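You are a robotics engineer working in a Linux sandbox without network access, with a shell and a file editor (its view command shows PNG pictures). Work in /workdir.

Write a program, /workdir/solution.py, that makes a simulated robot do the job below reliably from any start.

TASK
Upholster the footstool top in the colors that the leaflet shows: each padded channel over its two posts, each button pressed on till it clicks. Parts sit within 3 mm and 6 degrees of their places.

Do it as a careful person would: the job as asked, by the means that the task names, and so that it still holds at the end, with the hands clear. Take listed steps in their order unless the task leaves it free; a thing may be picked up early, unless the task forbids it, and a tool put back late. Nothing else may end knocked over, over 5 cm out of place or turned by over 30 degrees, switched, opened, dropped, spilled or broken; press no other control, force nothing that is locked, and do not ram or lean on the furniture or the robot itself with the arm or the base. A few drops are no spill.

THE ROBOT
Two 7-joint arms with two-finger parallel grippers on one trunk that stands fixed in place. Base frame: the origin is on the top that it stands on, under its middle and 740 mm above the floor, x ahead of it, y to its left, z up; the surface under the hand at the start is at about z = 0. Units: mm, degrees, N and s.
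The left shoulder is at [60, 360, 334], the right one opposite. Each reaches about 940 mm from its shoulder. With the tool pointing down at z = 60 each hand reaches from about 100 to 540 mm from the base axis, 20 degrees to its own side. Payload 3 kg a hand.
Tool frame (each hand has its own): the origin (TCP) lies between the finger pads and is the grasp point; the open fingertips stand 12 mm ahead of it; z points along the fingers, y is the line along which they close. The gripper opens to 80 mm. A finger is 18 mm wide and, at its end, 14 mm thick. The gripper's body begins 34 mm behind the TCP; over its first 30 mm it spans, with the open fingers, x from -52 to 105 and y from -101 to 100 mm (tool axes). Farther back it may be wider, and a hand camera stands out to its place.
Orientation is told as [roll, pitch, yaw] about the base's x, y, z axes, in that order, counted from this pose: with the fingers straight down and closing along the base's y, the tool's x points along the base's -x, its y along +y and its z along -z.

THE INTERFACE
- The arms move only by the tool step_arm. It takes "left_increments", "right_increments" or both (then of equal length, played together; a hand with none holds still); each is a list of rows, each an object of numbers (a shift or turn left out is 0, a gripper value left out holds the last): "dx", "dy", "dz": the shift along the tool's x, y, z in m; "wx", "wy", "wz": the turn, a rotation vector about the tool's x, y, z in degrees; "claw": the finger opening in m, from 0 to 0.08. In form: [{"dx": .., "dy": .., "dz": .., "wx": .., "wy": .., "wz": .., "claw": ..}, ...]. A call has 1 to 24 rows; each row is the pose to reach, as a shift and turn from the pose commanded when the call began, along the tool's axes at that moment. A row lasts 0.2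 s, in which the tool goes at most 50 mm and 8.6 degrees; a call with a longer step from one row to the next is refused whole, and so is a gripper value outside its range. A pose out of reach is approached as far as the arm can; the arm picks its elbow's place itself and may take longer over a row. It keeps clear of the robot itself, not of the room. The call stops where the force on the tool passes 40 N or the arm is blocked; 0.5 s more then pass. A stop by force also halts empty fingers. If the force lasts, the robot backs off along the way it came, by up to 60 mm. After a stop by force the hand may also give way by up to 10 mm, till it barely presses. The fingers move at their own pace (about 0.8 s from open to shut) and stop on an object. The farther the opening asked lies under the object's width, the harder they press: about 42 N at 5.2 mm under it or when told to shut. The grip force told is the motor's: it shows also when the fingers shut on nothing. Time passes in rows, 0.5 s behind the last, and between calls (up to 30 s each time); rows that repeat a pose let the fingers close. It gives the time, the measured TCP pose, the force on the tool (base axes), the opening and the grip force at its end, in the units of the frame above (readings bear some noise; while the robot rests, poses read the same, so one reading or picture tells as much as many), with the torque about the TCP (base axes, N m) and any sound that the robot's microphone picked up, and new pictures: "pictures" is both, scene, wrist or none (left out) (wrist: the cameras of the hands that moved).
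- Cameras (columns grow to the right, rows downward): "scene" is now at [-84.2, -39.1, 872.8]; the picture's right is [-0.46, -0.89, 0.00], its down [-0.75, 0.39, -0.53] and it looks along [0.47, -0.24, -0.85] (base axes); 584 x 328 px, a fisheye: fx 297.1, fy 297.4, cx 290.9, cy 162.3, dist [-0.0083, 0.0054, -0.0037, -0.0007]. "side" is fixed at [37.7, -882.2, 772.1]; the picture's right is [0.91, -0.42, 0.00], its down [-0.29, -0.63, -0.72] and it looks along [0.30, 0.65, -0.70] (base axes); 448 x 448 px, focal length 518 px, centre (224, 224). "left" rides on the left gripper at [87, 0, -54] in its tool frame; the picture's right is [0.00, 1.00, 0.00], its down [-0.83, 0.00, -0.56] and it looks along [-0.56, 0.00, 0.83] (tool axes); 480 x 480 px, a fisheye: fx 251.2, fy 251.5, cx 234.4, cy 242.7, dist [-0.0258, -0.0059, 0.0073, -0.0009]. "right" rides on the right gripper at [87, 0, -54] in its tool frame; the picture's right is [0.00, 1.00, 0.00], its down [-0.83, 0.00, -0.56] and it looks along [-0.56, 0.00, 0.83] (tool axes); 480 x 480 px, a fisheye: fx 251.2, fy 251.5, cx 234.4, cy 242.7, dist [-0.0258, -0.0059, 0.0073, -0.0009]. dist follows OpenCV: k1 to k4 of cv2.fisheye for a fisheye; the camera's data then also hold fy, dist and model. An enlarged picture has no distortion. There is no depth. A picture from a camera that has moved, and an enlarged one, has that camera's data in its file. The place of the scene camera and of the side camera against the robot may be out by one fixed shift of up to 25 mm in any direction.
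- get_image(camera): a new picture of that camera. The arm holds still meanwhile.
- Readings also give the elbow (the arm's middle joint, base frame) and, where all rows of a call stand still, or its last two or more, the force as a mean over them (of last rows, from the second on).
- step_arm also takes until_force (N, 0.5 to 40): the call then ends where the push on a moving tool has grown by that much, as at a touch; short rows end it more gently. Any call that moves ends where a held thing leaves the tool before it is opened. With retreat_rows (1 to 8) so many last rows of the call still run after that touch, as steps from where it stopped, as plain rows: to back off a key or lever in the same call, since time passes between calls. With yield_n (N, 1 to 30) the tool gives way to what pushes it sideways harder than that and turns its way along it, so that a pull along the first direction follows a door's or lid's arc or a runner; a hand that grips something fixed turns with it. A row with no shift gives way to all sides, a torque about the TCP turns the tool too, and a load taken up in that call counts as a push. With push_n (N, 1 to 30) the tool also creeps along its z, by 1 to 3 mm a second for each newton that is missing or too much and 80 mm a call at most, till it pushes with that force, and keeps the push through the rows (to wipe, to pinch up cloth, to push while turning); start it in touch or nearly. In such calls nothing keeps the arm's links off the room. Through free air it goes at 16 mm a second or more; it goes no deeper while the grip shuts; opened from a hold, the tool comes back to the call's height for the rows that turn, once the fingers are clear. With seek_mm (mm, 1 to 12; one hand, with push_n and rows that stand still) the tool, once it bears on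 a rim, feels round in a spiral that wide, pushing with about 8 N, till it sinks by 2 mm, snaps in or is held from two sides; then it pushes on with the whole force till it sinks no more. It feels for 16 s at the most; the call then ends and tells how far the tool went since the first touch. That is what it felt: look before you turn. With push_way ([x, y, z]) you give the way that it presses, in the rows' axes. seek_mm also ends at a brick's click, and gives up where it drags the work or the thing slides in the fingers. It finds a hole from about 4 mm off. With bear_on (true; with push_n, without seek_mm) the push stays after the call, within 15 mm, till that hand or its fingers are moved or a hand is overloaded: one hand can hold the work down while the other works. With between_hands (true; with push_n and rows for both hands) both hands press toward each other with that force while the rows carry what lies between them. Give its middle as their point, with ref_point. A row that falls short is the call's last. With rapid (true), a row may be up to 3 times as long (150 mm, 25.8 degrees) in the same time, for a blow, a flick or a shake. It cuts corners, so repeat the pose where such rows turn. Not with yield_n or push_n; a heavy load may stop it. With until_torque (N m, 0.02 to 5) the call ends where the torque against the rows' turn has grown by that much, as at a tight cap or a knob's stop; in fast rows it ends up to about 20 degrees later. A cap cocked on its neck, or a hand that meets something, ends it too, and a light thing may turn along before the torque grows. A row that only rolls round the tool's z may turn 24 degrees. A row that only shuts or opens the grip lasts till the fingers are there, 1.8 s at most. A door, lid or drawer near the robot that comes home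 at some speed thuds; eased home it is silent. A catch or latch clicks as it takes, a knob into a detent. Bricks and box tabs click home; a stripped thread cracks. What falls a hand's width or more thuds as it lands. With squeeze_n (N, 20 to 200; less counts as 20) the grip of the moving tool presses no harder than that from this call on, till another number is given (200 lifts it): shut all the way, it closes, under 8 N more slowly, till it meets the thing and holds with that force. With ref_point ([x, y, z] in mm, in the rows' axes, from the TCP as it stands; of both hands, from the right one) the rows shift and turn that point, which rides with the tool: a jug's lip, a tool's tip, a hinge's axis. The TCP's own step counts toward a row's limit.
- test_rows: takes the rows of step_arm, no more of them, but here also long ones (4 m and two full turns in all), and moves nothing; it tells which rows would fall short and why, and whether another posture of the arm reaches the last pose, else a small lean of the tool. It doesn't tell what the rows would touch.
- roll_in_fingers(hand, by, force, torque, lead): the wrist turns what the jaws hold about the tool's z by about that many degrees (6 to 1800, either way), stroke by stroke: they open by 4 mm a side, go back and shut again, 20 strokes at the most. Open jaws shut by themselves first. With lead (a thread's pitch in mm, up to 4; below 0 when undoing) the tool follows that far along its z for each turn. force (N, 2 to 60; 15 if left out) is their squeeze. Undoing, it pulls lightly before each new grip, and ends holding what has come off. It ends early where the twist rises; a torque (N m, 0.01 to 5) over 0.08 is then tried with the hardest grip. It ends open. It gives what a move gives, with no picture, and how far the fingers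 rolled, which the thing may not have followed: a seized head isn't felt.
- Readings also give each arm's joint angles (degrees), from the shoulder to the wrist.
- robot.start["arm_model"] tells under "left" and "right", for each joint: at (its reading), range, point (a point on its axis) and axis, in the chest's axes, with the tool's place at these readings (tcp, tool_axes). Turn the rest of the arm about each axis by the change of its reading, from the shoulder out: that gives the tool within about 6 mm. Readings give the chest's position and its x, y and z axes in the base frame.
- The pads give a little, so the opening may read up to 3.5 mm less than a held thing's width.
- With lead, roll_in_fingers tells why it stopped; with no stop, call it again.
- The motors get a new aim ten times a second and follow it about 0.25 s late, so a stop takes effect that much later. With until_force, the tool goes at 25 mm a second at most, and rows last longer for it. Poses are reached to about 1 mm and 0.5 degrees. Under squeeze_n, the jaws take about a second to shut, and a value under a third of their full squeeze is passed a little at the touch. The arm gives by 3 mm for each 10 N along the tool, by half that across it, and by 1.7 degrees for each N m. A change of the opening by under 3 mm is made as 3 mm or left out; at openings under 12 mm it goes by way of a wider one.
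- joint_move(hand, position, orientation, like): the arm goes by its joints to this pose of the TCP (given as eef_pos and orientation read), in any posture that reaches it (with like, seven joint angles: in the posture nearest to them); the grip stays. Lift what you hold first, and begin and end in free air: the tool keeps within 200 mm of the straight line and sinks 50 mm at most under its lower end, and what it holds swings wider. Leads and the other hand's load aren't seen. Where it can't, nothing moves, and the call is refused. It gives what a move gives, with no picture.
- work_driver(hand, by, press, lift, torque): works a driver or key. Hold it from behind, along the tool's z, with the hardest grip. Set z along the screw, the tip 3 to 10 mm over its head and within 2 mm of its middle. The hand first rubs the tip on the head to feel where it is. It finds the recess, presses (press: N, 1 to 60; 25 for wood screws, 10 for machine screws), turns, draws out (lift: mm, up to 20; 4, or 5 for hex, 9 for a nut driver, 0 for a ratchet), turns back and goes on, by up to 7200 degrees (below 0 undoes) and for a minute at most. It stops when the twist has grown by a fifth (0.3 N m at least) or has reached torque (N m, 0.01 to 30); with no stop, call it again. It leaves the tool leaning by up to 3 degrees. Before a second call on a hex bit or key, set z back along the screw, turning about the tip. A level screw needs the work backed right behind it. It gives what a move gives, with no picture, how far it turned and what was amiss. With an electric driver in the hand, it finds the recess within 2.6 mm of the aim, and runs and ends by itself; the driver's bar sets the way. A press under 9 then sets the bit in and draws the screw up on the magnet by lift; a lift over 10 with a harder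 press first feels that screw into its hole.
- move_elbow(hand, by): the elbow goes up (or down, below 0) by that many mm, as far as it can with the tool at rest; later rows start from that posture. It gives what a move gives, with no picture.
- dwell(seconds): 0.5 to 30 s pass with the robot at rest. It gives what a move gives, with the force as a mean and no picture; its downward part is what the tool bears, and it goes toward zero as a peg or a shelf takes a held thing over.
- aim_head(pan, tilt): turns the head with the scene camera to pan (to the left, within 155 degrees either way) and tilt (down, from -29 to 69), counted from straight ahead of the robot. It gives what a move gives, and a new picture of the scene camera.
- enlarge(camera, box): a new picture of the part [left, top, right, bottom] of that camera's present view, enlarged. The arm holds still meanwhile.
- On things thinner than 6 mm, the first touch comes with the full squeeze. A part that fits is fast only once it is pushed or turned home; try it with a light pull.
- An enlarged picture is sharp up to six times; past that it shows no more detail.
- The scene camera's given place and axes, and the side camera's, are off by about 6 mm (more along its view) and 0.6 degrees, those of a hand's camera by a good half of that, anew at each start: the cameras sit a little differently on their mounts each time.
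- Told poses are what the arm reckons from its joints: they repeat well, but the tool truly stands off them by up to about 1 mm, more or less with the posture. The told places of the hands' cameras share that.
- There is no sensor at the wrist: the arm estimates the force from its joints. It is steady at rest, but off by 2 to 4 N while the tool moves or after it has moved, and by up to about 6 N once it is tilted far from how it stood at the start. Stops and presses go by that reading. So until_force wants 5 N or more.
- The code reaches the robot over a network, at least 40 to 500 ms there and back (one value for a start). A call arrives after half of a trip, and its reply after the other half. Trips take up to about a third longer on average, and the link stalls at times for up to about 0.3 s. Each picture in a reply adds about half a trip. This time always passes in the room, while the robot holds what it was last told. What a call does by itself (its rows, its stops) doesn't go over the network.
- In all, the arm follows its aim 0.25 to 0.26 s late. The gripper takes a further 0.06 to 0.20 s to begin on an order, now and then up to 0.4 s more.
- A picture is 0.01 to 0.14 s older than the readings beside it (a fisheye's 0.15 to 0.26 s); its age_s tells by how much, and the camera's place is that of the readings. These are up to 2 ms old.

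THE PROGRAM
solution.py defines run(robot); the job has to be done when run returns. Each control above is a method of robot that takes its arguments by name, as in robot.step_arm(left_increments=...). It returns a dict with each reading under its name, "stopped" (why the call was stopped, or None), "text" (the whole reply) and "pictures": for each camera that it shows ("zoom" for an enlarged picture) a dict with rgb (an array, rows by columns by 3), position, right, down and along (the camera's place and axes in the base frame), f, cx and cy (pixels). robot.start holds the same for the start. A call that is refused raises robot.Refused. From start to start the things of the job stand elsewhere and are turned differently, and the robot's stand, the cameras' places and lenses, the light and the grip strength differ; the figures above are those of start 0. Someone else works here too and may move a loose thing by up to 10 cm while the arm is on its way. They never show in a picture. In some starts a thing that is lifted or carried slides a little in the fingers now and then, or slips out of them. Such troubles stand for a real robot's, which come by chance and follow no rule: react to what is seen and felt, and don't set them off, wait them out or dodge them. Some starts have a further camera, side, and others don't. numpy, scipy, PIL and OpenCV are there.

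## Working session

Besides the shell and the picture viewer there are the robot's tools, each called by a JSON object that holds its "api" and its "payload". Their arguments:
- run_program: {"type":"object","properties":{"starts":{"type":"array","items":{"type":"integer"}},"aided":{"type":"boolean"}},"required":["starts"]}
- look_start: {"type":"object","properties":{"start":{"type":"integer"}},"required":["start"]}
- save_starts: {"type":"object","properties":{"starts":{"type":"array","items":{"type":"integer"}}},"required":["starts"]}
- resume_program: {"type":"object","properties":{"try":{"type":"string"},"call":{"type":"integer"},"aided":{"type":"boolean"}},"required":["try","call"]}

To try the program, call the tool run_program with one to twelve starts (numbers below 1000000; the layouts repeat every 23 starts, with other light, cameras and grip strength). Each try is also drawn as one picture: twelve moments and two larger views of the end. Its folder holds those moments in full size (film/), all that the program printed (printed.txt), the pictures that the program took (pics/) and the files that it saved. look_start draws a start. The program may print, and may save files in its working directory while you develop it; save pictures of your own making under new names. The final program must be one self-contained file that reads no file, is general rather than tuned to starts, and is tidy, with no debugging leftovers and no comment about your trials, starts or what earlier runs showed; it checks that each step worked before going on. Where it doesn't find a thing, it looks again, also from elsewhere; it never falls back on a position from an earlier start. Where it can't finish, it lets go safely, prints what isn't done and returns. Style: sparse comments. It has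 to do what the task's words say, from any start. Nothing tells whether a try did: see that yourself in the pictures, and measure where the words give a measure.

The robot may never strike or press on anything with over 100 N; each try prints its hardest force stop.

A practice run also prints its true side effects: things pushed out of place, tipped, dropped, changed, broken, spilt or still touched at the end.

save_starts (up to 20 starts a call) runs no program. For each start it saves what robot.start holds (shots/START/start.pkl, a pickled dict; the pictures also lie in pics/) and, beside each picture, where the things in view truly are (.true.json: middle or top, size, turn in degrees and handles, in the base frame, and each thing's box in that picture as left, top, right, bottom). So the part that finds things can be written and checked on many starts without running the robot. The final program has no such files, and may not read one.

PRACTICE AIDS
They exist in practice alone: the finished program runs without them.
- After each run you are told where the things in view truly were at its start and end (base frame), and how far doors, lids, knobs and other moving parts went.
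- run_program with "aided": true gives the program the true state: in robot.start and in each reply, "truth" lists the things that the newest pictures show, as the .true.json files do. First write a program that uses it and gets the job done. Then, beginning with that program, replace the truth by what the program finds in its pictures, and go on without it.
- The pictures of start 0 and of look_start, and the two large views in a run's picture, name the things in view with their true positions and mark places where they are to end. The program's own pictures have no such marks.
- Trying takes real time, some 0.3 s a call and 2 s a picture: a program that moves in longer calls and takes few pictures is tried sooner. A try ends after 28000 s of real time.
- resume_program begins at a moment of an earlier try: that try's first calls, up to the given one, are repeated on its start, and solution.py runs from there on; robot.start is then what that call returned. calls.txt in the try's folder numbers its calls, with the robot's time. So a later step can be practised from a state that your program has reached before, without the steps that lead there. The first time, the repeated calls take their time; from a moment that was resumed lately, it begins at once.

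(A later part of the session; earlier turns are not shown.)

```bash
cd /workdir && ls && ls src dev runs && wc -l src/*.py && cat build.sh
```

```text
build.sh
dev
pics
runs
shots
solution.py
src
src_bak1
start0
v
dev:
base0.py
c1.py
c2.py
cam.py
collect.py
collect2.py
collect3.py
collect4.py
collect5.py
collect6.py
drops.py
g1.py
g2.py
g3.py
k1.py
kin0.py
ld.py
m1.py
m2.py
m3.py
off.py
p1.py
p2.py
p3.py
p4.py
p5.py
p6.py
resume.py
sub.py
t1.py
t2.py
t3.py
truth.py
u1.py
u2.py
u3.py
u4.py
u5.py
u6.py
u7.py
u8.py
u9.py
v1.py
v2.py
v3.py
w1.py
w2.py
w3.py
w4.py
w5.py
w6.py
w7.py
w8.py
w9.py
x_cal.py
x_drop.py
y1.py
y2.py
y3.py
y4.py
z_log.py

runs:
003_start8
004_start20
005_start20
006_start20
007_start20
008_start20
009_start20
010_start20
011_start14
012_start7
013_start23
013_start26
013_start28
013_start29
013_start32
013_start33
013_start36
013_start42
014_start1
014_start20
015_start10
016_start7
017_start7
018_start43
018_start47
019_start43
019_start47
019_start49
019_start55
020_start100
020_start101
020_start93
020_start94
020_start95
020_start96
020_start97
020_start98
021_start102
021_start103
021_start104
021_start108
021_start109

src:
a_core.py
a_space.py
b_view.py
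c_find.py
c_stray.py
d_rig.py
e_bench.py
f_job.py
   270 src/a_core.py
   221 src/a_space.py
   156 src/b_view.py
   370 src/c_find.py
   201 src/c_stray.py
   107 src/d_rig.py
   129 src/e_bench.py
   660 src/f_job.py
  2114 total
#!/bin/sh
cd /workdir; cat src/[a-y]_*.py > solution.py
case "$1" in final) ;; "") cat dev/z_log.py >> solution.py;; *) cat "$1" dev/z_log.py >> solution.py;; esac
python3 -c "import ast;ast.parse(open('solution.py').read())" && wc -l solution.py
```

```bash
cd /workdir && cat src/a_core.py src/a_space.py
```

```text
"""Upholsters the footstool top: four padded channels, then eight buttons, in the leaflet's colours."""
import itertools
import math
from contextlib import suppress
from dataclasses import dataclass, replace
from functools import cache, cached_property, lru_cache

import cv2
import numpy as np
from scipy.optimize import least_squares, linear_sum_assignment
from scipy.spatial import KDTree
from scipy.spatial.transform import Rotation

# Lengths in mm. The board's x runs across the channels; its tag is on the -y side.
SLOTS = 56.5 * np.array([-1.5, -.5, .5, 1.5])
EYELETS = np.array([-42.1, 42.1])
TIP_Z = 50.
POSTS = np.array([(x, y, TIP_Z) for x in SLOTS for y in EYELETS])
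SEAT_Z = {'channel': 14., 'button': 43.}
SIZE = {'channel': np.array([54., 170., 32.]), 'button': np.array([26., 26., 14.])}
EYELET_CENTRES = np.array([(0, y, 29.1) for y in EYELETS])
FINGERTIP = 12.
OPENING = {'channel': 62., 'button': 34.}
TURNS = {'channel': (0, 180), 'button': range(0, 360, 6)}
LEAFLET_WIDTH, LEAFLET_SLOPE, LEAFLET_LEAN = 420., 300., 30.
PANEL, PANEL_SCALE = (133.7, 69.3, 0), .484

# Link number, centre (from the right shoulder, all joints at zero), radius.
LINK_BALLS = np.array([
    (0, 0, 0, -180, 60), (0, 0, 0, -130, 62), (0, 0, -25, -75, 62), (0, 0, -30, 0, 62), (0, 0, -75, 0, 60),
    (1, 0, 30, 0, 62), (1, 0, 75, 0, 60), (1, 0, 25, 70, 60), (1, 0, 0, 125, 60), (1, 0, 0, 175, 60),
    (2, 0, 0, 220, 60), (2, 35, 25, 265, 58), (2, 82, 20, 316, 58), (2, 82, 60, 316, 58),
    (3, 82, -20, 316, 58), (3, 82, -60, 316, 58), (3, 35, -25, 370, 56), (3, 0, 0, 415, 60),
    (4, 0, 0, 475, 60), (4, 0, 45, 520, 50), (4, 0, 80, 565, 36), (4, 0, 88, 605, 36), (4, 0, 90, 645, 40),
    (4, 0, 75, 700, 58), (4, 0, 45, 700, 58),
    (5, 0, 0, 700, 54), (5, -45, 0, 690, 54), (5, -88, 0, 660, 52), (5, -88, 0, 710, 50)], float)
# Centre in the right hand's tool frame, radius. The camera and its stalk come first.
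CAMERA_BALLS = [(91, 0, -61, 16), (66, 0, -82, 12), (45, 0, -92, 12)] + [
    (x, y, z, 8) for x in (85, 98) for y in (-8, 8) for z in (-52, -70)]
HAND_BALLS = np.array(
    CAMERA_BALLS + [(0, 0, -125, 46), (0, 0, -160, 46), (0, -62, -127, 28)]
    + [(-44, y, z, 8) for y in (-8, 8) for z in (-52, -61, -70, -79)]
    + [(0, y, -56, 23) for y in np.linspace(-78, 78, 9)]
    + [(0, y, -78, 31) for y in np.linspace(-70, 70, 7)]
    + [(x, y, -46, 12) for x in (-9, 9) for y in (-89, 89)], float)
FINGER_BALLS = np.array([(-3, 7, 5, 7), (3, 7, 5, 7), (0, 7, -5, 8), (0, 13, -16, 11), (0, 18, -28, 12)], float)
PARKED = np.radians([(azimuth, -12, 0, 100, 0, 88, -60) for azimuth in (-70, -125, -25)])

# Least clearance of the body, of the fingers, from the robot itself and above the table.
TRANSIT, CLOSE = np.array([11, 9, 40, 58]), np.array([0, 0, 38, -2])

rng = np.random.default_rng(0)


class Trouble(Exception):
    """A step did not work; it may be tried again."""


class NoRoute(Trouble):
    pass


class Slipped(Trouble):
    def __init__(self, part):
        super().__init__(f'the {part} slipped out of the fingers')
        self.part = part


def frame(position=(0, 0, 0), yaw=0., pitch=0., roll=0.):
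    T = np.eye(4)
    T[:3, :3] = Rotation.from_euler('xyz', [roll, pitch, yaw], degrees=True).as_matrix()
    T[:3, 3] = position
    return T


DOWN = np.diag([-1., 1., -1., 1.])
inverse = np.linalg.inv


def tool(position, yaw, lean=0.):
    return frame(position, yaw, lean) @ DOWN


def shifted(T, by):
    return frame(by) @ T


def backed(T, by):
    return T @ frame((0, 0, -by))


def fingertip_depth(lean):
    """How far the fingers of a leaning tool reach below its TCP."""
    return FINGERTIP * math.cos(math.radians(lean)) + 9 * abs(math.sin(math.radians(lean)))


def apply(T, points):
    return np.asarray(points, float) @ T[:3, :3].T + T[:3, 3]


def yaw_of(T):
    return math.degrees(math.atan2(-T[0, 1], T[1, 1]))


def levelled(T):
    return frame((*T[:2, 3], 0), yaw_of(T))


def apart(A, B):
    return float(np.linalg.norm(A[:2, 3] - B[:2, 3]))


def grid(xs, ys, z=0.):
    X, Y = np.meshgrid(xs, ys)
    return np.dstack([X, Y, np.full(X.shape, float(z))])


def block(T, centre, size, rounding=0.):
    """An upright prism with rounded corners in the frame T."""
    return inverse(T @ frame(centre)), np.array(size) / 2, rounding


def distances(blocks, points):
    """Signed distance of each point to each block; blocks along the last axis."""
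    T, half, rounding = (np.array(a, np.float32) for a in zip(*blocks))
    local = points.reshape(-1, 3).astype(np.float32) @ T[:, :3, :3].transpose(2, 1, 0).reshape(3, -1)
    local = np.abs(local.reshape(-1, 3, len(T)) + T[:, :3, 3].T) - half.T
    flat = corner(local[:, 0] + rounding, local[:, 1] + rounding) - rounding
    return corner(flat, local[:, 2]).reshape(points.shape[:-1] + (len(T),))


def corner(a, b):
    return np.sqrt(np.maximum(a, 0) ** 2 + np.maximum(b, 0) ** 2) + np.minimum(np.maximum(a, b), 0)


def ball_gaps(a, ra, b, rb):
    a, ra, b, rb = (x.astype(np.float32) for x in (a, ra, b, rb))
    square = (a * a).sum(-1)[..., None] + (b * b).sum(-1)[..., None, :] - 2 * a @ np.swapaxes(b, -1, -2)
    return np.sqrt(np.maximum(square, 0)) - ra[:, None] - rb


MAST = [block(frame(), *shape) for shape in (
    ((0, 0, 20), (104, 104, 60), 52), ((0, 0, 65), (76, 76, 40), 20), ((-27, 0, 97), (186, 60, 26), 6),
    ((-88, 0, 115), (36, 36, 24), 18), ((-110, 0, 880), (220, 220, 200), 100))] + [
    block(frame((-10, 0, 100), pitch=-12), (0, 0, 400), (50, 44, 800), 22)]
FEET = [block(frame((0, y, 0)), *shape) for shape in (
    ((60, 0, 70), (132, 132, 140), 66), ((0, 0, 45), (170, 140, 90), 40), ((60, 0, 10), (146, 146, 60), 73),
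    ((-17, 0, 5), (160, 190, 30), 10)) for y in (-360, 360)]


@dataclass(eq=False)
class Part:
    kind: str
    colour: str
    pose: np.ndarray  # the middle of its underside; in the tool frame while it is held
    score: float = 1.
    rescues: int = 0

    def block(self, base=np.eye(4)):
        size = SIZE[self.kind]
        return block(base @ self.pose, (0, 0, size[2] / 2), size + 2, 13 if self.kind == 'button' else 8)

    def balls(self):
        if self.kind == 'button':
            return np.array([[*apply(self.pose, (0, 0, 10)), 14]])
        return np.c_[apply(self.pose, grid((-12, 12), np.linspace(-70, 70, 7), 16).reshape(-1, 3)), np.full(14, 17)]

    def distance(self, place):
        """How far its corners are from where they would be at that place."""
        corners = np.array(list(itertools.product((-.5, .5), (-.5, .5), (0, 1)))) * SIZE[self.kind]
        return min(np.linalg.norm(apply(self.pose, corners) - apply(place @ frame(yaw=turn), corners), axis=1).max()
                   for turn in TURNS[self.kind])

    def __str__(self):
        return f'{self.colour} {self.kind}'


class Arm:
    def __init__(self, name, start):
        model, chest = start['arm_model'][name], np.array(start['chest position'])
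        self.name, self.side = name, 1 if name == 'right' else -1
        self.at = np.radians(model['at'])
        self.low, self.high = np.radians(model['range']).T + np.radians([[4], [-4]])
        self.points = np.array(model['point']) + chest
        self.axes = np.array(model['axis']) / np.linalg.norm(model['axis'], axis=1)[:, None]
        self.cross = np.array([np.cross(np.eye(3), a) for a in self.axes])
        self.flange = frame(np.array(model['tcp']) + chest)
        self.flange[:3, :3] = Rotation.from_matrix(np.array(model['tool_axes']).T).as_matrix()
        self.link = LINK_BALLS[:, 0].astype(int)
        centres = np.c_[self.points[0] + LINK_BALLS[:, 1:4] * [1, self.side, 1], np.ones(len(self.link))]
        self.centres = inverse(self.links(np.zeros((1, 7)))[0, self.link]) @ centres[..., None]
        self.picture = start['pictures'][name]
        self.mount = inverse(tool_reading(start, name)) @ camera_frame(self.picture)
        self.correction, self.mat = frame(), None
        self.held, self.way_out = None, []

    def links(self, q):
        turn = (q - self.at)[..., None, None]
        T = np.zeros(q.shape + (4, 4))
        T[..., :3, :3] = np.eye(3) + np.sin(turn) * self.cross + (1 - np.cos(turn)) * (self.cross @ self.cross)
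        T[..., :3, 3] = self.points - (T[..., :3, :3] @ self.points[..., None])[..., 0]
        T[..., 3, 3] = 1
        for j in range(1, 7):
            T[:, j] = T[:, j - 1] @ T[:, j]
        return T

    def forward(self, q):
        return self.links(q)[:, 6] @ self.flange

    def solve(self, q, goal, steps=40):
        """Damped inverse kinematics from the seeds q; gives the angles and which of them got there."""
        q = np.clip(q, self.low, self.high)
        for _ in range(steps):
            T = self.links(q)
            now = T[:, 6] @ self.flange
            turn = Rotation.from_matrix(goal[..., :3, :3] @ now[:, :3, :3].transpose(0, 2, 1)).as_rotvec()
            error = np.c_[goal[..., :3, 3] - now[:, :3, 3], 200 * turn]
            axes = (T[..., :3, :3] @ self.axes[..., None])[..., 0]
            pivots = (T[..., :3, :3] @ self.points[..., None])[..., 0] + T[..., :3, 3]
            J = np.concatenate([np.cross(axes, now[:, None, :3, 3] - pivots), 200 * axes], 2)
            for _ in range(2):
                step = (J @ np.linalg.solve(J.transpose(0, 2, 1) @ J + 100 * np.eye(6), error[..., None]))[..., 0]
                J = J * ~(((q <= self.low) & (step < 0)) | ((q >= self.high) & (step > 0)))[..., None]
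            q = np.clip(q + step / np.maximum(1, np.abs(step).max(1, keepdims=True) / .4), self.low, self.high)
        return q, np.linalg.norm(error, axis=1) < 1

    def seeds(self, goals, count):
        """For each goal the plain elbow-up posture, then ever less usual ones."""
        away = goals[:, :2, 3] - self.points[0, :2]
        bearing = np.arctan2(away[:, 1], away[:, 0]) * self.side
        yaw = np.arctan2(-goals[:, 0, 1], goals[:, 1, 1]) * self.side
        q = np.tile(np.radians([0, 15, 0, 130, 0, 80, 0.]), (len(goals), count, 1))
        q[..., 0], q[..., 6] = bearing[:, None], (bearing - yaw)[:, None]
        spread = np.linspace(0, 1, count)[:, None] ** .5 * np.radians([50, 20, 50, 20, 130, 40, 90])
        q += spread * rng.standard_normal(q.shape)
        q[..., 6] = (q[..., 6] + math.radians(225)) % math.tau - math.radians(225)
        return q.reshape(-1, 7)

    def strain(self, q):
        """Zero for a plain posture; grows with a swung elbow or wrist and near the ends of the joints."""
        near_end = np.maximum(0, 1 - np.minimum(q - self.low, self.high - q) / math.radians(12))
        bent = np.maximum(0, math.radians(45) - q[:, 3])
        return .5 * np.abs(q[:, 2]) + .4 * np.abs(q[:, 4]) + (near_end ** 2).sum(1) + 3 * bent

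    def riding(self, opening, load=None):
        """Balls in the tool frame that cover the hand, the fingers and the load, in that order."""
        finger = FINGER_BALLS + [0, opening / 2, 0, 0]
        balls = [HAND_BALLS * [1, self.side, 1, 1], finger, finger * [1, -1, 1, 1]]
        return np.vstack(balls + ([load.balls()] if load else []))

    def balls(self, q, riding):
        """For each posture the centres of the balls on the links and on the tool; and their radii."""
        T = self.links(q)
        centres = [(T[:, self.link] @ self.centres)[..., :3, 0], carried(T[:, 6] @ self.flange, riding)]
        return np.concatenate(centres, 1), np.r_[LINK_BALLS[:, 4], riding[:, 3]]


def carried(poses, balls):
    return balls[:, :3] @ np.swapaxes(poses[..., :3, :3], -1, -2) + poses[..., None, :3, 3]


def tool_reading(state, hand):
    roll, pitch, yaw = state[hand + '_orientation']
    return frame(state[hand + '_eef_pos'], yaw, pitch, roll) @ DOWN


def camera_frame(picture):
    T = frame(picture['position'])
    T[:3, :3] = Rotation.from_matrix(np.array([picture[k] for k in ('right', 'down', 'along')]).T).as_matrix()
    return T


@dataclass
class Way:
    """By the joints to the gate, then in straight legs by way of near to the goal."""
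    cost: float
    q: np.ndarray
    gate: np.ndarray
    near: np.ndarray
    goal: np.ndarray
    spot: np.ndarray = None


class Space:
    """What one arm has to keep clear of; fingers and load may touch the work."""
    ASIDE = np.array([(0, 0, 15), (0, 0, 30), (0, 0, 50), (0, 0, 75)] + [
        (r * math.cos(a), r * math.sin(a), z) for r, z in ((25, 55), (50, 50), (50, 90), (90, 50), (140, 50))
        for a in np.arange(8) * math.tau / 8])

    def __init__(self, arm, blocks, other_balls, opening, load, work=()):
        self.arm, self.other, self.work = arm, other_balls, len(work)
        self.blocks = [*work, *blocks, *MAST, *FEET[::-1]]
        self.riding, self.empty = arm.riding(opening, load), arm.riding(opening)

    def slacks(self, centres, radii, hand, margins):
        """Room to spare beyond each of the margins; the hand's balls begin at that number."""
        fingers = hand + len(HAND_BALLS)
        gaps, floor = distances(self.blocks, centres) - radii[:, None], centres[..., 2] - radii
        body = np.minimum(gaps.min(-1), floor)[..., :fingers].min(-1)
        tips = gaps[..., fingers:, self.work:].min((-1, -2))
        gaps[..., hand:hand + len(CAMERA_BALLS), :] += 8
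        other = ball_gaps(centres, radii, *self.other).min((-1, -2)) - 4
        robot = np.minimum(gaps[..., :fingers, -4:].min((-1, -2)), other)
        return np.stack([body, tips, robot, floor.min(-1)], -1) - margins

    def hand(self, poses, margins, loaded=True):
        riding = self.riding if loaded else self.empty
        return self.slacks(carried(poses, riding), riding[:, 3], 0, margins)

    def whole(self, q, margins, loaded=True):
        centres, radii = self.arm.balls(q, self.riding if loaded else self.empty)
        elbow, wrist, hand = np.searchsorted(self.arm.link, (2, 5, 6))
        slacks = self.slacks(centres[:, elbow:], radii[elbow:], hand - elbow, margins)
        for first, until, extra in ((wrist - 4, elbow + 1, 19), (hand, wrist - 4, 25)):
            own = ball_gaps(centres[:, first:], radii[first:], centres[:, :until], radii[:until]).min((1, 2))
            slacks[:, 2] = np.minimum(slacks[:, 2], own + extra - margins[2])
        return slacks

    def free(self, q):
        return self.whole(q, TRANSIT).min(-1)

    def solutions(self, goals, count, now):
        """Postures for the goals, some of them found from the present one; with the goal number of each."""
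        index = np.repeat(np.arange(len(goals)), count)
        seeds = self.arm.seeds(goals, count)
        seeds[count - 1::count] = now
        q, good = self.arm.solve(seeds, goals[index])
        return q[good], index[good]

    def effort(self, q, now):
        return self.arm.strain(q) + .06 * np.linalg.norm(q - now, axis=1)

    def postures(self, goals, now, count=8):
        """Clear postures in free air for any of the goals, the best first; with their goal numbers."""
        q, index = self.solutions(np.array(goals), count, now) if len(goals) else (np.zeros((0, 7)), np.zeros(0))
        if len(q):
            order = np.argsort(self.effort(q, now))
            order = order[self.free(q[order]) > 1]
            q, index = q[order], index[order]
        return q, index

    @staticmethod
    def tightness(slacks):
        cost = (np.maximum(0, 1 - slacks[..., :3] / (25, 5, 10)) ** 2 * (2.5, 1.5, 2.5)).sum(-1)
        return np.where(slacks.min(-1) < 0, np.inf, cost + 3 * np.maximum(0, 1 - slacks[..., 0] / 5))

    def gate(self, q, near):
        """From the posture q by a straight leg towards free air: the cost, the angles and the pose there."""
        def rate(on_leg, at_end, aside):
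            return (self.tightness(on_leg.min(1)) / 3 + np.maximum(0, 2 - at_end).sum(-1) / 12
                    + np.linalg.norm(aside - (0, 0, 50), axis=1) / 200 + 99 * (at_end[:, 2] < -1))

        legs = np.tile(near, (len(self.ASIDE), 4, 1, 1))
        legs[..., :3, 3] += self.ASIDE[:, None] * np.array([.1, .3, .6, 1])[:, None]
        rough = rate(self.hand(legs, CLOSE), self.hand(legs[:, -1], TRANSIT), self.ASIDE)
        chosen = np.r_[0, 1, np.argsort(rough)[:8]]
        angles, good = self.arm.solve(np.tile(q, (4 * len(chosen), 1)), legs[chosen].reshape(-1, 4, 4), 14)
        cost = rate(self.whole(angles, CLOSE).reshape(-1, 4, 4), self.whole(angles[3::4], TRANSIT), self.ASIDE[chosen])
        cost[~good.reshape(-1, 4).all(1)] = np.inf
        return cost.min(), angles[3::4][cost.argmin()], legs[chosen[cost.argmin()], -1]

    def squeeze(self, goals):
        """The cost of the hand's tightness on its last stretch to each of the goals."""
        return np.concatenate([self.tightness(np.min([self.hand(backed(some, d), CLOSE, False) for d in (0, 25)], 0))
                               for some in np.array_split(goals, 1 + len(goals) // 200)])

    def way(self, goals, now, limit, stretch):
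        """The best way to any of the goals that costs less than the limit, or None."""
        best, cost = None, self.squeeze(goals)
        goals, cost = goals[cost < limit], cost[cost < limit]
        q, index = self.solutions(goals, int(np.clip(240 / len(goals), 5, 30)), now) if len(goals) else ((), ())
        if not len(q):
            return None
        cost = np.maximum(cost[index], self.tightness(self.whole(q, CLOSE, False) + 1)) + self.effort(q, now)
        order = np.argsort(cost)
        for i in order[np.sort(np.unique(index[order], return_index=True)[1])][:8]:
            if cost[i] < limit:
                near = backed(goals[index[i]], stretch)
                near[2, 3] = max(near[2, 3], goals[index[i], 2, 3] + .6 * stretch)
                extra, angles, gate = self.gate(q[i], near)
                if cost[i] + extra < limit:
                    best, limit = Way(cost[i] + extra, angles, gate, near, goals[index[i]]), cost[i] + extra - .1
        return best

    def route(self, start, end):
        """Joint angles to pass through from start to end, by two random trees that grow together; or None."""
        arm, ends = self.arm, np.array([start, end])
        at_ends, spots = self.whole(ends, TRANSIT), arm.forward(ends)[:, :3, 3]

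        def allowed(a, b, count):
            """Checks so many postures on each line; the margins shrink near an end that is itself tight."""
            q = np.linspace(a, b, count + 1, axis=1)[:, 1:].reshape(-1, 7)
            away = np.maximum(0, np.linalg.norm(arm.forward(q)[:, None, :3, 3] - spots, axis=-1) - 30)
            least = np.minimum(2, (at_ends - 1.5 + away[..., None] * (.05, .1, .03, .5)).min(1))
            return (self.whole(q, TRANSIT) >= least).all(1).reshape(-1, count)

        def clear(a, b):
            return all(allowed([a], [b], 2 + int(np.abs(b - a).max() / step)).all() for step in (.2, .02))

        def shortened(path):
            for _ in range(2):
                rest, path = [q for a, b in zip(path, path[1:]) for q in ((a + b) / 2, b)], path[:1]
                while rest:
                    k = next((k for k in range(len(rest) - 1, 0, -1) if clear(path[-1], rest[k])), 0)
                    path, rest = path + [rest[k]], rest[k + 1:]
                path.reverse()
            return path[1:]

        if clear(start, end):
            return [end]
        trees = [[start]], [[end]]
        for turn in range(240):
            paths, others = trees[turn % 2], trees[1 - turn % 2]
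            nodes, far = np.array([p[-1] for p in paths]), np.array([p[-1] for p in others])
            picked = nodes[(len(nodes) * rng.random(14) ** .5).astype(int)]
            scale = rng.choice((.05, .15, .4), (14, 1))
            aims = picked + scale * rng.standard_normal((14, 7))
            goals = arm.forward(picked[:8])
            goals[:, :3, 3] += 300 * scale[:8] * (rng.standard_normal((8, 3)) + (0, 0, .7))
            aims[:8] = arm.solve(aims[:8], goals, 5)[0]
            aims[-2:] = far[rng.integers(len(far))], np.r_[picked[-1, 0], PARKED[0, 1:]]
            nearest = np.linalg.norm(aims[:, None] - nodes, axis=-1).argmin(1)
            steps = np.clip(aims, arm.low, arm.high) - nodes[nearest]
            steps /= np.maximum(1, np.abs(steps).max(1, keepdims=True) / .35)
            share = allowed(nodes[nearest], nodes[nearest] + steps, 12).cumprod(1).mean(1)
            grown = [paths[k] + [nodes[k] + step * (s if s == 1 else .7 * s)]
                     for k, step, s in zip(nearest, steps, share) if s > .3]
            paths += grown
            if grown:
                new = np.array([p[-1] for p in grown])
                partner = np.linalg.norm(new[:, None] - far, axis=-1).argmin(1)
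                for path, k, hopeful in zip(grown, partner, allowed(new, far[partner], 7).all(1)):
                    if hopeful and clear(path[-1], far[k]):
                        return shortened((path + others[k][::-1])[::-1 if turn % 2 else 1])
        return None


def is_direct(arm, a, b):
    """Whether the tool stays near a straight line while the joints go from a to b."""
    spots = arm.forward(np.linspace(a, b, 9))[:, :3, 3]
    bulge = np.linalg.norm(spots - np.linspace(spots[0], spots[-1], 9), axis=1).max()
    sag = min(spots[0, 2], spots[-1, 2]) - spots[:, 2].min()
    return bulge < 110 and sag < 25 and np.abs(b - a).max() < 2.4


@dataclass(frozen=True)
class Grip:
    """A positive shift leaves more of the part on the camera's side; the jaws sweep it in from the side."""
    kind: str
    lean: float = 0
    shift: float = 0
    side: float = 0

    @property
    def opening(self):
        return OPENING[self.kind] + 2 * abs(self.side)

    @property
    def penalty(self):
        shift = abs(self.shift) / 50 + (self.shift < -25) if self.kind == 'channel' else abs(self.shift) / 8
        return .6 * bool(self.lean) + abs(self.lean) / 30 + shift + abs(self.side) / 14

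    @property
    def places(self):
        return self.shift >= -25 if self.kind == 'channel' else abs(self.lean) <= 20

    def load(self, colour=None, swept=True):
        z = 31 if self.kind == 'channel' else 2.7 + fingertip_depth(self.lean)
        return Part(self.kind, colour, inverse(tool((0 if swept else self.side, self.shift, z), 90, self.lean)))


GRIPS = {kind: sorted((Grip(kind, *g) for g in itertools.product(*choices)), key=lambda grip: grip.penalty)
         for kind, choices in (('channel', ((0, -10, 15, -20, 30, 40), (0, -25, 25, -50, 45, 60))),
                               ('button', ((0, -10, 10, -20, 20, -28, 30, 40, 50), (0, -4, 4), (0, -12, 12, -22, 22))))}


def tool_goals(pose, load, tipped=np.eye(4)):
    """The poses of the tool that hold the load at that pose, or tipped out of it."""
    return [pose @ frame(yaw=turn) @ tipped @ inverse(load.pose) for turn in TURNS[load.kind]]


def is_parked(q):
    return np.abs(PARKED - q).max(1).min() < .1


def parking(other, spot, now):
    """Where the other arm waits during work at the spot: where it is, if that leaves room."""
    options = PARKED[np.argsort(np.abs(PARKED - now).max(1) > .1, kind='stable')]
    centres = other.balls(options, other.riding(80))[0][:, np.searchsorted(other.link, 3):]
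    room = np.linalg.norm(centres[..., :2] - spot[:2], axis=-1).min(1)
    return options[np.minimum(room, min(300, np.linalg.norm(spot[:2] - other.points[0, :2]) - 20)).argmax()]
```

```bash
cd /workdir && cat src/f_job.py | sed -n 1,340p
```

```text
class Pilot:
    """Moves the arms about, clear of what is on the bench."""

    def __init__(self, robot):
        self.rig, self.bench = Rig(robot), Bench()
        self.arms = self.rig.arms
        self.barred = []

    def space(self, arm, spot=None, opening=None, load=None, taking=None, placing=False):
        """With a spot, the other arm is taken to be parked for work there."""
        rig, bench, other = self.rig, self.bench, self.rig.other(arm)
        q = rig.angles(other) if spot is None else parking(other, spot, rig.angles(other))
        centres, radii = other.balls(q[None], other.riding(rig.width(other), other.held))
        blocks, work = bench.fixtures() + bench.loose(taking) + bench.unsure(), bench.work()
        if not placing:
            blocks, work = blocks + work, [taking.block()] if taking else []
        return Space(arm, blocks, (centres[0], radii), opening or rig.width(arm), load or arm.held, work)

    def way(self, arm, goals, load, opening, limit=50, stretch=25, **purpose):
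        goals = np.array([goal for goal in goals if not any(
            arm is who and apart(goal, T) < 30 and np.abs(goal - T)[:3, :3].max() < .2 for who, T in self.barred)])
        if len(goals):
            spot = goals[:, :3, 3].mean(0)
            way = self.space(arm, spot, opening, load, **purpose).way(goals, self.rig.angles(arm), limit, stretch)
            return way and replace(way, spot=spot)

    def leave(self, arm):
        """Back out to free air."""
        if arm.way_out:
            legs, arm.way_out = arm.way_out, arm.way_out[-1:]
            self.rig.move(arm, *legs, step=15, hold=0)
            arm.way_out = []

    def go(self, arm, q):
        self.leave(arm)
        if np.abs(self.rig.angles(arm) - q).max() < .02:
            return
        for _ in range(4):
            route = self.space(arm).route(self.rig.angles(arm), q)
            if route and all(self.rig.follow(arm, node) for node in route):
                return
        raise NoRoute(f'the {arm.name} arm finds no clear route')

    def travel(self, arm, q, spot):
        """To the posture, for work at the spot; the other arm makes room first."""
        rig, other = self.rig, self.rig.other(arm)
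        self.leave(arm)
        wait = parking(other, spot, rig.angles(other))
        if np.abs(rig.angles(other) - wait).max() > .1:
            if self.space(other).free(wait[None]) < 0 or apart(rig.pose(arm), frame(other.points[0])) < 330:
                self.go(arm, PARKED[0])
            self.go(other, wait)
        self.go(arm, q)
        rig.call('dwell', seconds=.5)

    def enter(self, arm, way):
        try:
            self.travel(arm, way.q, way.spot)
            if not self.rig.reaches(arm, way.near, way.goal):
                raise NoRoute(f'the {arm.name} arm would fall short')
        except NoRoute:
            self.barred.append((arm, way.goal))
            raise

    def reach_any(self, options, spot):
        """Goes to the first (arm, posture) that has a route; gives that arm, or None."""
        for arm, q in options[:3]:
            with suppress(NoRoute):
                self.travel(arm, q, spot)
                return arm

    def visit(self, arm, poses):
        """Goes to one of the poses in free air, if it can."""
        postures = self.space(arm, poses[0][:3, 3]).postures(poses, self.rig.angles(arm), 12)[0]
        return self.reach_any([(arm, q) for q in postures], poses[0][:3, 3])


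class Observer(Pilot):
    """Finds things with the cameras on the hands."""
    OVERVIEWS = ((260, -40, 410), 22), ((300, 120, 410), -25), ((300, -200, 410), 20), ((380, 0, 410), 70)
    AROUND = np.r_[[(0, 0, 0)], ring(230, 0, 4)]

    def __init__(self, robot):
        super().__init__(robot)
        self.design, self.missed = None, []

    def look(self, arm):
        view = self.rig.view(arm)
        self.bench.note(view)
        return view

    def get_bearings(self):
        rig, bench, views = self.rig, self.bench, []
        for arm in self.arms:
            pose = rig.pose(arm)
            rig.move(arm, shifted(pose, (0, 0, max(0, 410 - pose[2, 3]))), step=35, opening=80)
        views += [rig.view(arm) for arm in self.arms]
        for arm, (position, yaw) in itertools.product(self.arms, self.OVERVIEWS):
            if self.visit(arm, [tool(position, yaw, -5)]):
                views.append(rig.view(arm))
                leaflet, fit = find_leaflet(views[-1:])
                board, match = find_board(views[-1:])
                if fit > .75 and match > .6:
                    bench.leaflet, bench.board, bench.wall = leaflet, board, find_wall(views, leaflet)[0]
                    break
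        else:
            raise Trouble('the leaflet and the board are not both in sight')
        for arm in self.arms:
            views += self.calibrate(arm)
        views += self.read_leaflet()
        facing = [v for v in views if apply(inverse(face_of(bench.leaflet)), v.eye)[2] > 100]
        bench.leaflet = find_leaflet(facing, bench.leaflet)[0]
        bench.wall = find_wall(views, bench.leaflet)[0]
        for view in views:
            bench.note(view)

    def view_over(self, arm, height, turns, shift=0):
        """Takes a view from over the board, with the hand turned away from all earlier turns; or None."""
        yaws = [yaw for yaw in range(0, 360, 20) if all(abs((yaw - used + 180) % 360 - 180) > 35 for used in turns)]
        poses = [tool((*self.bench.board[:2, 3], height), yaw) @ frame((shift, 0, 0)) for yaw in yaws]
        if poses and self.visit(arm, poses):
            turns.append(yaw_of(self.rig.pose(arm)))
            return self.rig.view(arm)

    def calibrate(self, arm):
        """Finds how the hand's camera sits, from views of the posts at several heights and turns."""
        bench, views = self.bench, []
        for lift in (0, 25, 50):
            turns = []
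            views += [view for height, shift in ((260, 0), (135, -60), (135, 20), (90, 0), (135, -40), (190, -30))
                      if (view := self.view_over(arm, height + lift, turns, shift))]
            if len(views) < 4:
                continue
            board = find_board(views, (), find_board(views[-1:], (), bench.board, 120)[0], 10)[0]
            for reach in (12, 4):
                tips = [tip for view in views for tip in find_tips(view, board, bench.open_posts(), reach)[0]]
                board, errors = fit_board(tips, board, 5, arm) if len(tips) >= 15 else (board, [9])
            if np.percentile(errors, 80) < 1.3:
                bench.board = board
                return views
            arm.correction, views = frame(), []
        raise Trouble(f'the {arm.name} camera does not make out the posts')

    def refind_board(self):
        bench, turns = self.bench, []
        for height, arm in itertools.product((230, 300, 170), self.arms):
            view = self.view_over(arm, height, turns)
            if view:
                known = bench.board
                for guess in (known, find_board([view], bench.fitted(), known, 130)[0]):
                    bench.board = guess
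                    if bench.track([view], 12, 3) and bench.track([view], 4, 1):
                        bench.board_moved = False
                        return bench.note(view)
                bench.board = known
        raise Trouble('the board is not in sight')

    def read_leaflet(self):
        """Reads the colours from close by; gives the views."""
        bench, views = self.bench, []
        for x, y, z in ((100, -110, 240), (0, -120, 280), (140, -160, 300), (60, -200, 330), (150, -90, 220)):
            poses = [bench.leaflet @ tool((x, y, z), 90 + turn, -15) for turn in (0, -20, 20)]
            arm = next((arm for arm in self.arms[::-1] if self.visit(arm, poses)), None)
            if arm:
                views.append(self.rig.view(arm))
                self.design = read_design(views[-1], find_leaflet(views[-1:], bench.leaflet)[0])
                if self.design:
                    return views
        raise Trouble('the leaflet cannot be read')

    def vantage(self, spot, poses, worth):
        """Goes to that of the tool poses whose view is worth most; gives the arm, or None."""
        rig, options = self.rig, []
        for arm in self.arms:
            space, now = self.space(arm, spot), rig.angles(arm)
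            q, index = space.postures(poses[space.hand(poses, TRANSIT).min(-1) > 2], now, 3)
            for q in q[np.sort(np.unique(index, return_index=True)[1])][:40]:
                effort = 3 + is_parked(now) + space.effort(q[None], now)[0]
                options.append((worth(rig.preview(arm, q)) / effort, arm, q))
        options.sort(key=lambda option: -option[0])
        return self.reach_any([(arm, q) for value, arm, q in options if value > 0], spot)

    def scout(self):
        """Takes the look that promises most."""
        bench = self.bench
        for _ in range(4):
            worth = bench.wanted()
            cells, worth = bench.CELLS[worth > worth.max() / 100], worth[worth > worth.max() / 100]
            spots = cells[rng.choice(len(cells), 30, p=worth / worth.sum())]
            spot = max(spots, key=lambda spot: worth[np.linalg.norm(cells - spot, axis=1) < 200].sum())
            poses = np.array([tool(spot + (*rng.normal(0, 130, 2), rng.uniform(180, 330)), rng.uniform(0, 360),
                                   rng.normal(0, 10)) for _ in range(150)])
            arm = self.vantage(spot, poses, lambda view: worth[bench.well_seen(view, cells)].sum())
            bench.unseen[np.linalg.norm(bench.CELLS - spot, axis=1) < 150] *= .6
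            if arm:
                return self.look(arm)
        raise Trouble('there is nowhere to look from')

    def locate(self, kind, colour):
        """The known parts of that sort, the surest first; looks around until there is one."""
        for looks in range(14):
            parts = sorted((p for p in self.bench.parts if (p.kind, p.colour) == (kind, colour)), key=lambda p: -p.score)
            if parts and parts[0].score > .3 - .03 * looks:
                return [p for p in parts if p.score > parts[0].score / 4]
            self.scout()
        self.bench.upset(Part(kind, colour, self.bench.board))
        raise Trouble(f'no {colour} {kind} is in sight')

    def survey(self, spot, radius, distance):
        """Up to three views of the ground within that radius of the spot, from different sides."""
        views, solids = [], self.bench.solids()

        def worth(view):
            ray = view.eye - spot
            new = min([np.linalg.norm(unit(ray) - unit(v.eye - spot)) for v in views] + [.8])
            shown = view.sees(spot + ring(radius, 8), solids).mean()
            return view.faces(spot) * shown * (new - .15) * min(1, distance / np.linalg.norm(ray)) ** 2

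        for _ in range(3):
            poses = []
            for side, steep, far in rng.uniform((0, 48, .95), (360, 70, 1.4), (160, 3)):
                pose = tool((0, 0, 0), side + 180 + rng.normal(0, 25), rng.normal(0, 12))
                eye = spot + apply(frame(yaw=side, pitch=-steep), (far * distance, 0, 0))
                poses.append(shifted(pose, eye - apply(pose, self.arms[0].mount[:3, 3])))
            arm = self.vantage(spot, np.array(poses), worth)
            if not arm:
                break
            views.append(self.rig.view(arm))
        return views

    def examine(self, part):
        """Finds how a stray part lies, looking further afield if need be; tells whether it was found."""
        bench, kind, passed = self.bench, part.kind, []

        def find(views, spot, reach):
            if len(views) < 2:
                return None, 0
            supports, fixtures = bench.work() + bench.loose(), MAST + FEET + bench.fixtures() + passed
            return find_fallen(views, kind, part.colour, spot, reach, supports, fixtures)

        for spot in (*part.pose[:2, 3], 42) + self.AROUND:
            views = self.survey(spot, 100, 250) if distances(bench.fixtures(), spot).min() > 0 else []
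            for _ in range(3):
                pose, score = find(views, spot, 160)
                if score < .27:
                    break
                middle = centred(kind, pose)[:3, 3]
                close = self.survey(middle, *((12, 140) if kind == 'button' else (70, 190)))
                exact, score = find((close + views)[:max(3, len(close))], middle, 24 if kind == 'button' else 40)
                if score > .4 - .02 * len(passed):
                    part.pose, part.score = exact, 1.
                    for view in views[-1:] + close[-1:]:
                        bench.note(view)
                    return True
                passed.append(Part(kind, part.colour, pose).block())
            if bench.accounted(kind, part.colour):
                break
        return False

    def sight(self, arm, part, reach):
        """Looks at the part from close by and corrects its pose."""
        bench, planned, view = self.bench, part.pose, self.look(arm)
        for guess in (planned, part.pose) if part in bench.parts else ():
            if part.kind == 'channel':
                pose = find_channel(view, guess, part.colour, reach, [(reach, reach, 4, reach / 2, .1)])
            else:
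                pose = find_button(view, guess, part.colour, grid(*[np.arange(-reach, reach, .4)] * 2).reshape(-1, 3))
            if pose is not None:
                turn = (yaw_of(pose) - yaw_of(planned) + 90) % 180 - 90 if part.kind == 'channel' else 0
                part.pose, part.score = frame((*pose[:2, 3], 0), yaw_of(planned) + turn), 2.5
                if abs(pose[2, 3]) < 2.2:
                    return
                bench.upset(part)
                raise Trouble(f'the {part} does not lie as it should')
        bench.lose(part)
        if any(apart(planned, pose) < 15 for pose in self.missed):
            bench.upset(part)
        self.missed.append(planned)
        raise Trouble(f'the {part} is not where it was')

    def check_load(self, arm, view):
        """Measures how the part sits in the fingers."""
        held, hand = arm.held, self.rig.pose(arm)
        pose = hand @ held.pose
        if held.kind == 'channel':
            pose = find_channel(view, pose, held.colour, 8, [(.3, 5, .2, .3, .1), (.3, 5, 3, .3, 4)])
        else:
            shifts = grid(np.arange(-1, 1.1, .25), np.arange(-7, 7, .15)).reshape(-1, 3) @ pose[:3, :3].T
            pose = find_button(view, pose, held.colour, shifts, hand[:3, 1])
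        if pose is None:
            raise Trouble(f'the {held} has shifted in the fingers')
        held.pose = inverse(hand) @ pose


class Handler(Observer):
    """Takes parts up and puts them down."""

    def __init__(self, robot):
        super().__init__(robot)
        self.costs = {}

    def placing(self, arm, grip, seat):
        """The cost of bringing a part to its seat in that grip; None if it can't be done."""
        pose, load = self.bench.board @ seat, grip.load()
        key = arm.name, grip, tuple(np.round(pose[:2, 3] / 5)), len(self.barred)
        if key not in self.costs:
            way = self.way(arm, tool_goals(pose, load), load, grip.opening, placing=True)
            self.costs[key] = way and way.cost
        return self.costs[key]

    def takers(self, kind, seat):
        """For each arm that gets a part to the seat: the least cost, the arm and the grip; the cheapest first."""
        found = []
        for arm in self.arms:
            best = 50, arm, None
            for grip in GRIPS[kind]:
                if grip.places and not grip.side and 2 * grip.penalty + .3 < min([best[0]] + [f[0] + 3 for f in found]):
                    cost = self.placing(arm, grip, seat)
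                    if cost and cost + 2 * grip.penalty < best[0]:
                        best = cost + 2 * grip.penalty, arm, grip
            found.append(best)
        return sorted((f for f in found if f[2]), key=lambda f: f[0])

    def plan(self, part, seat, detour):
        """The cheapest way to take the part, and whether it can go straight on to its seat from that grip."""
        best, limit = None, 50
        for grip, arm in itertools.product(GRIPS[part.kind], self.arms):
            if grip.penalty + .3 > limit:
                break
            base, load = grip.penalty + .25 * is_parked(self.rig.angles(arm)), grip.load(swept=False)
            way = self.way(arm, tool_goals(part.pose, load), load, grip.opening, limit - base, taking=part)
            if way:
                onward = grip.places and self.placing(arm, replace(grip, side=0), seat)
                direct = bool(onward) and onward + grip.penalty < detour
                cost = base + way.cost + 1.5 + (onward + grip.penalty - detour if direct else 0)
                if cost < limit:
                    best, limit = (arm, grip, way, direct), cost
        return best
```

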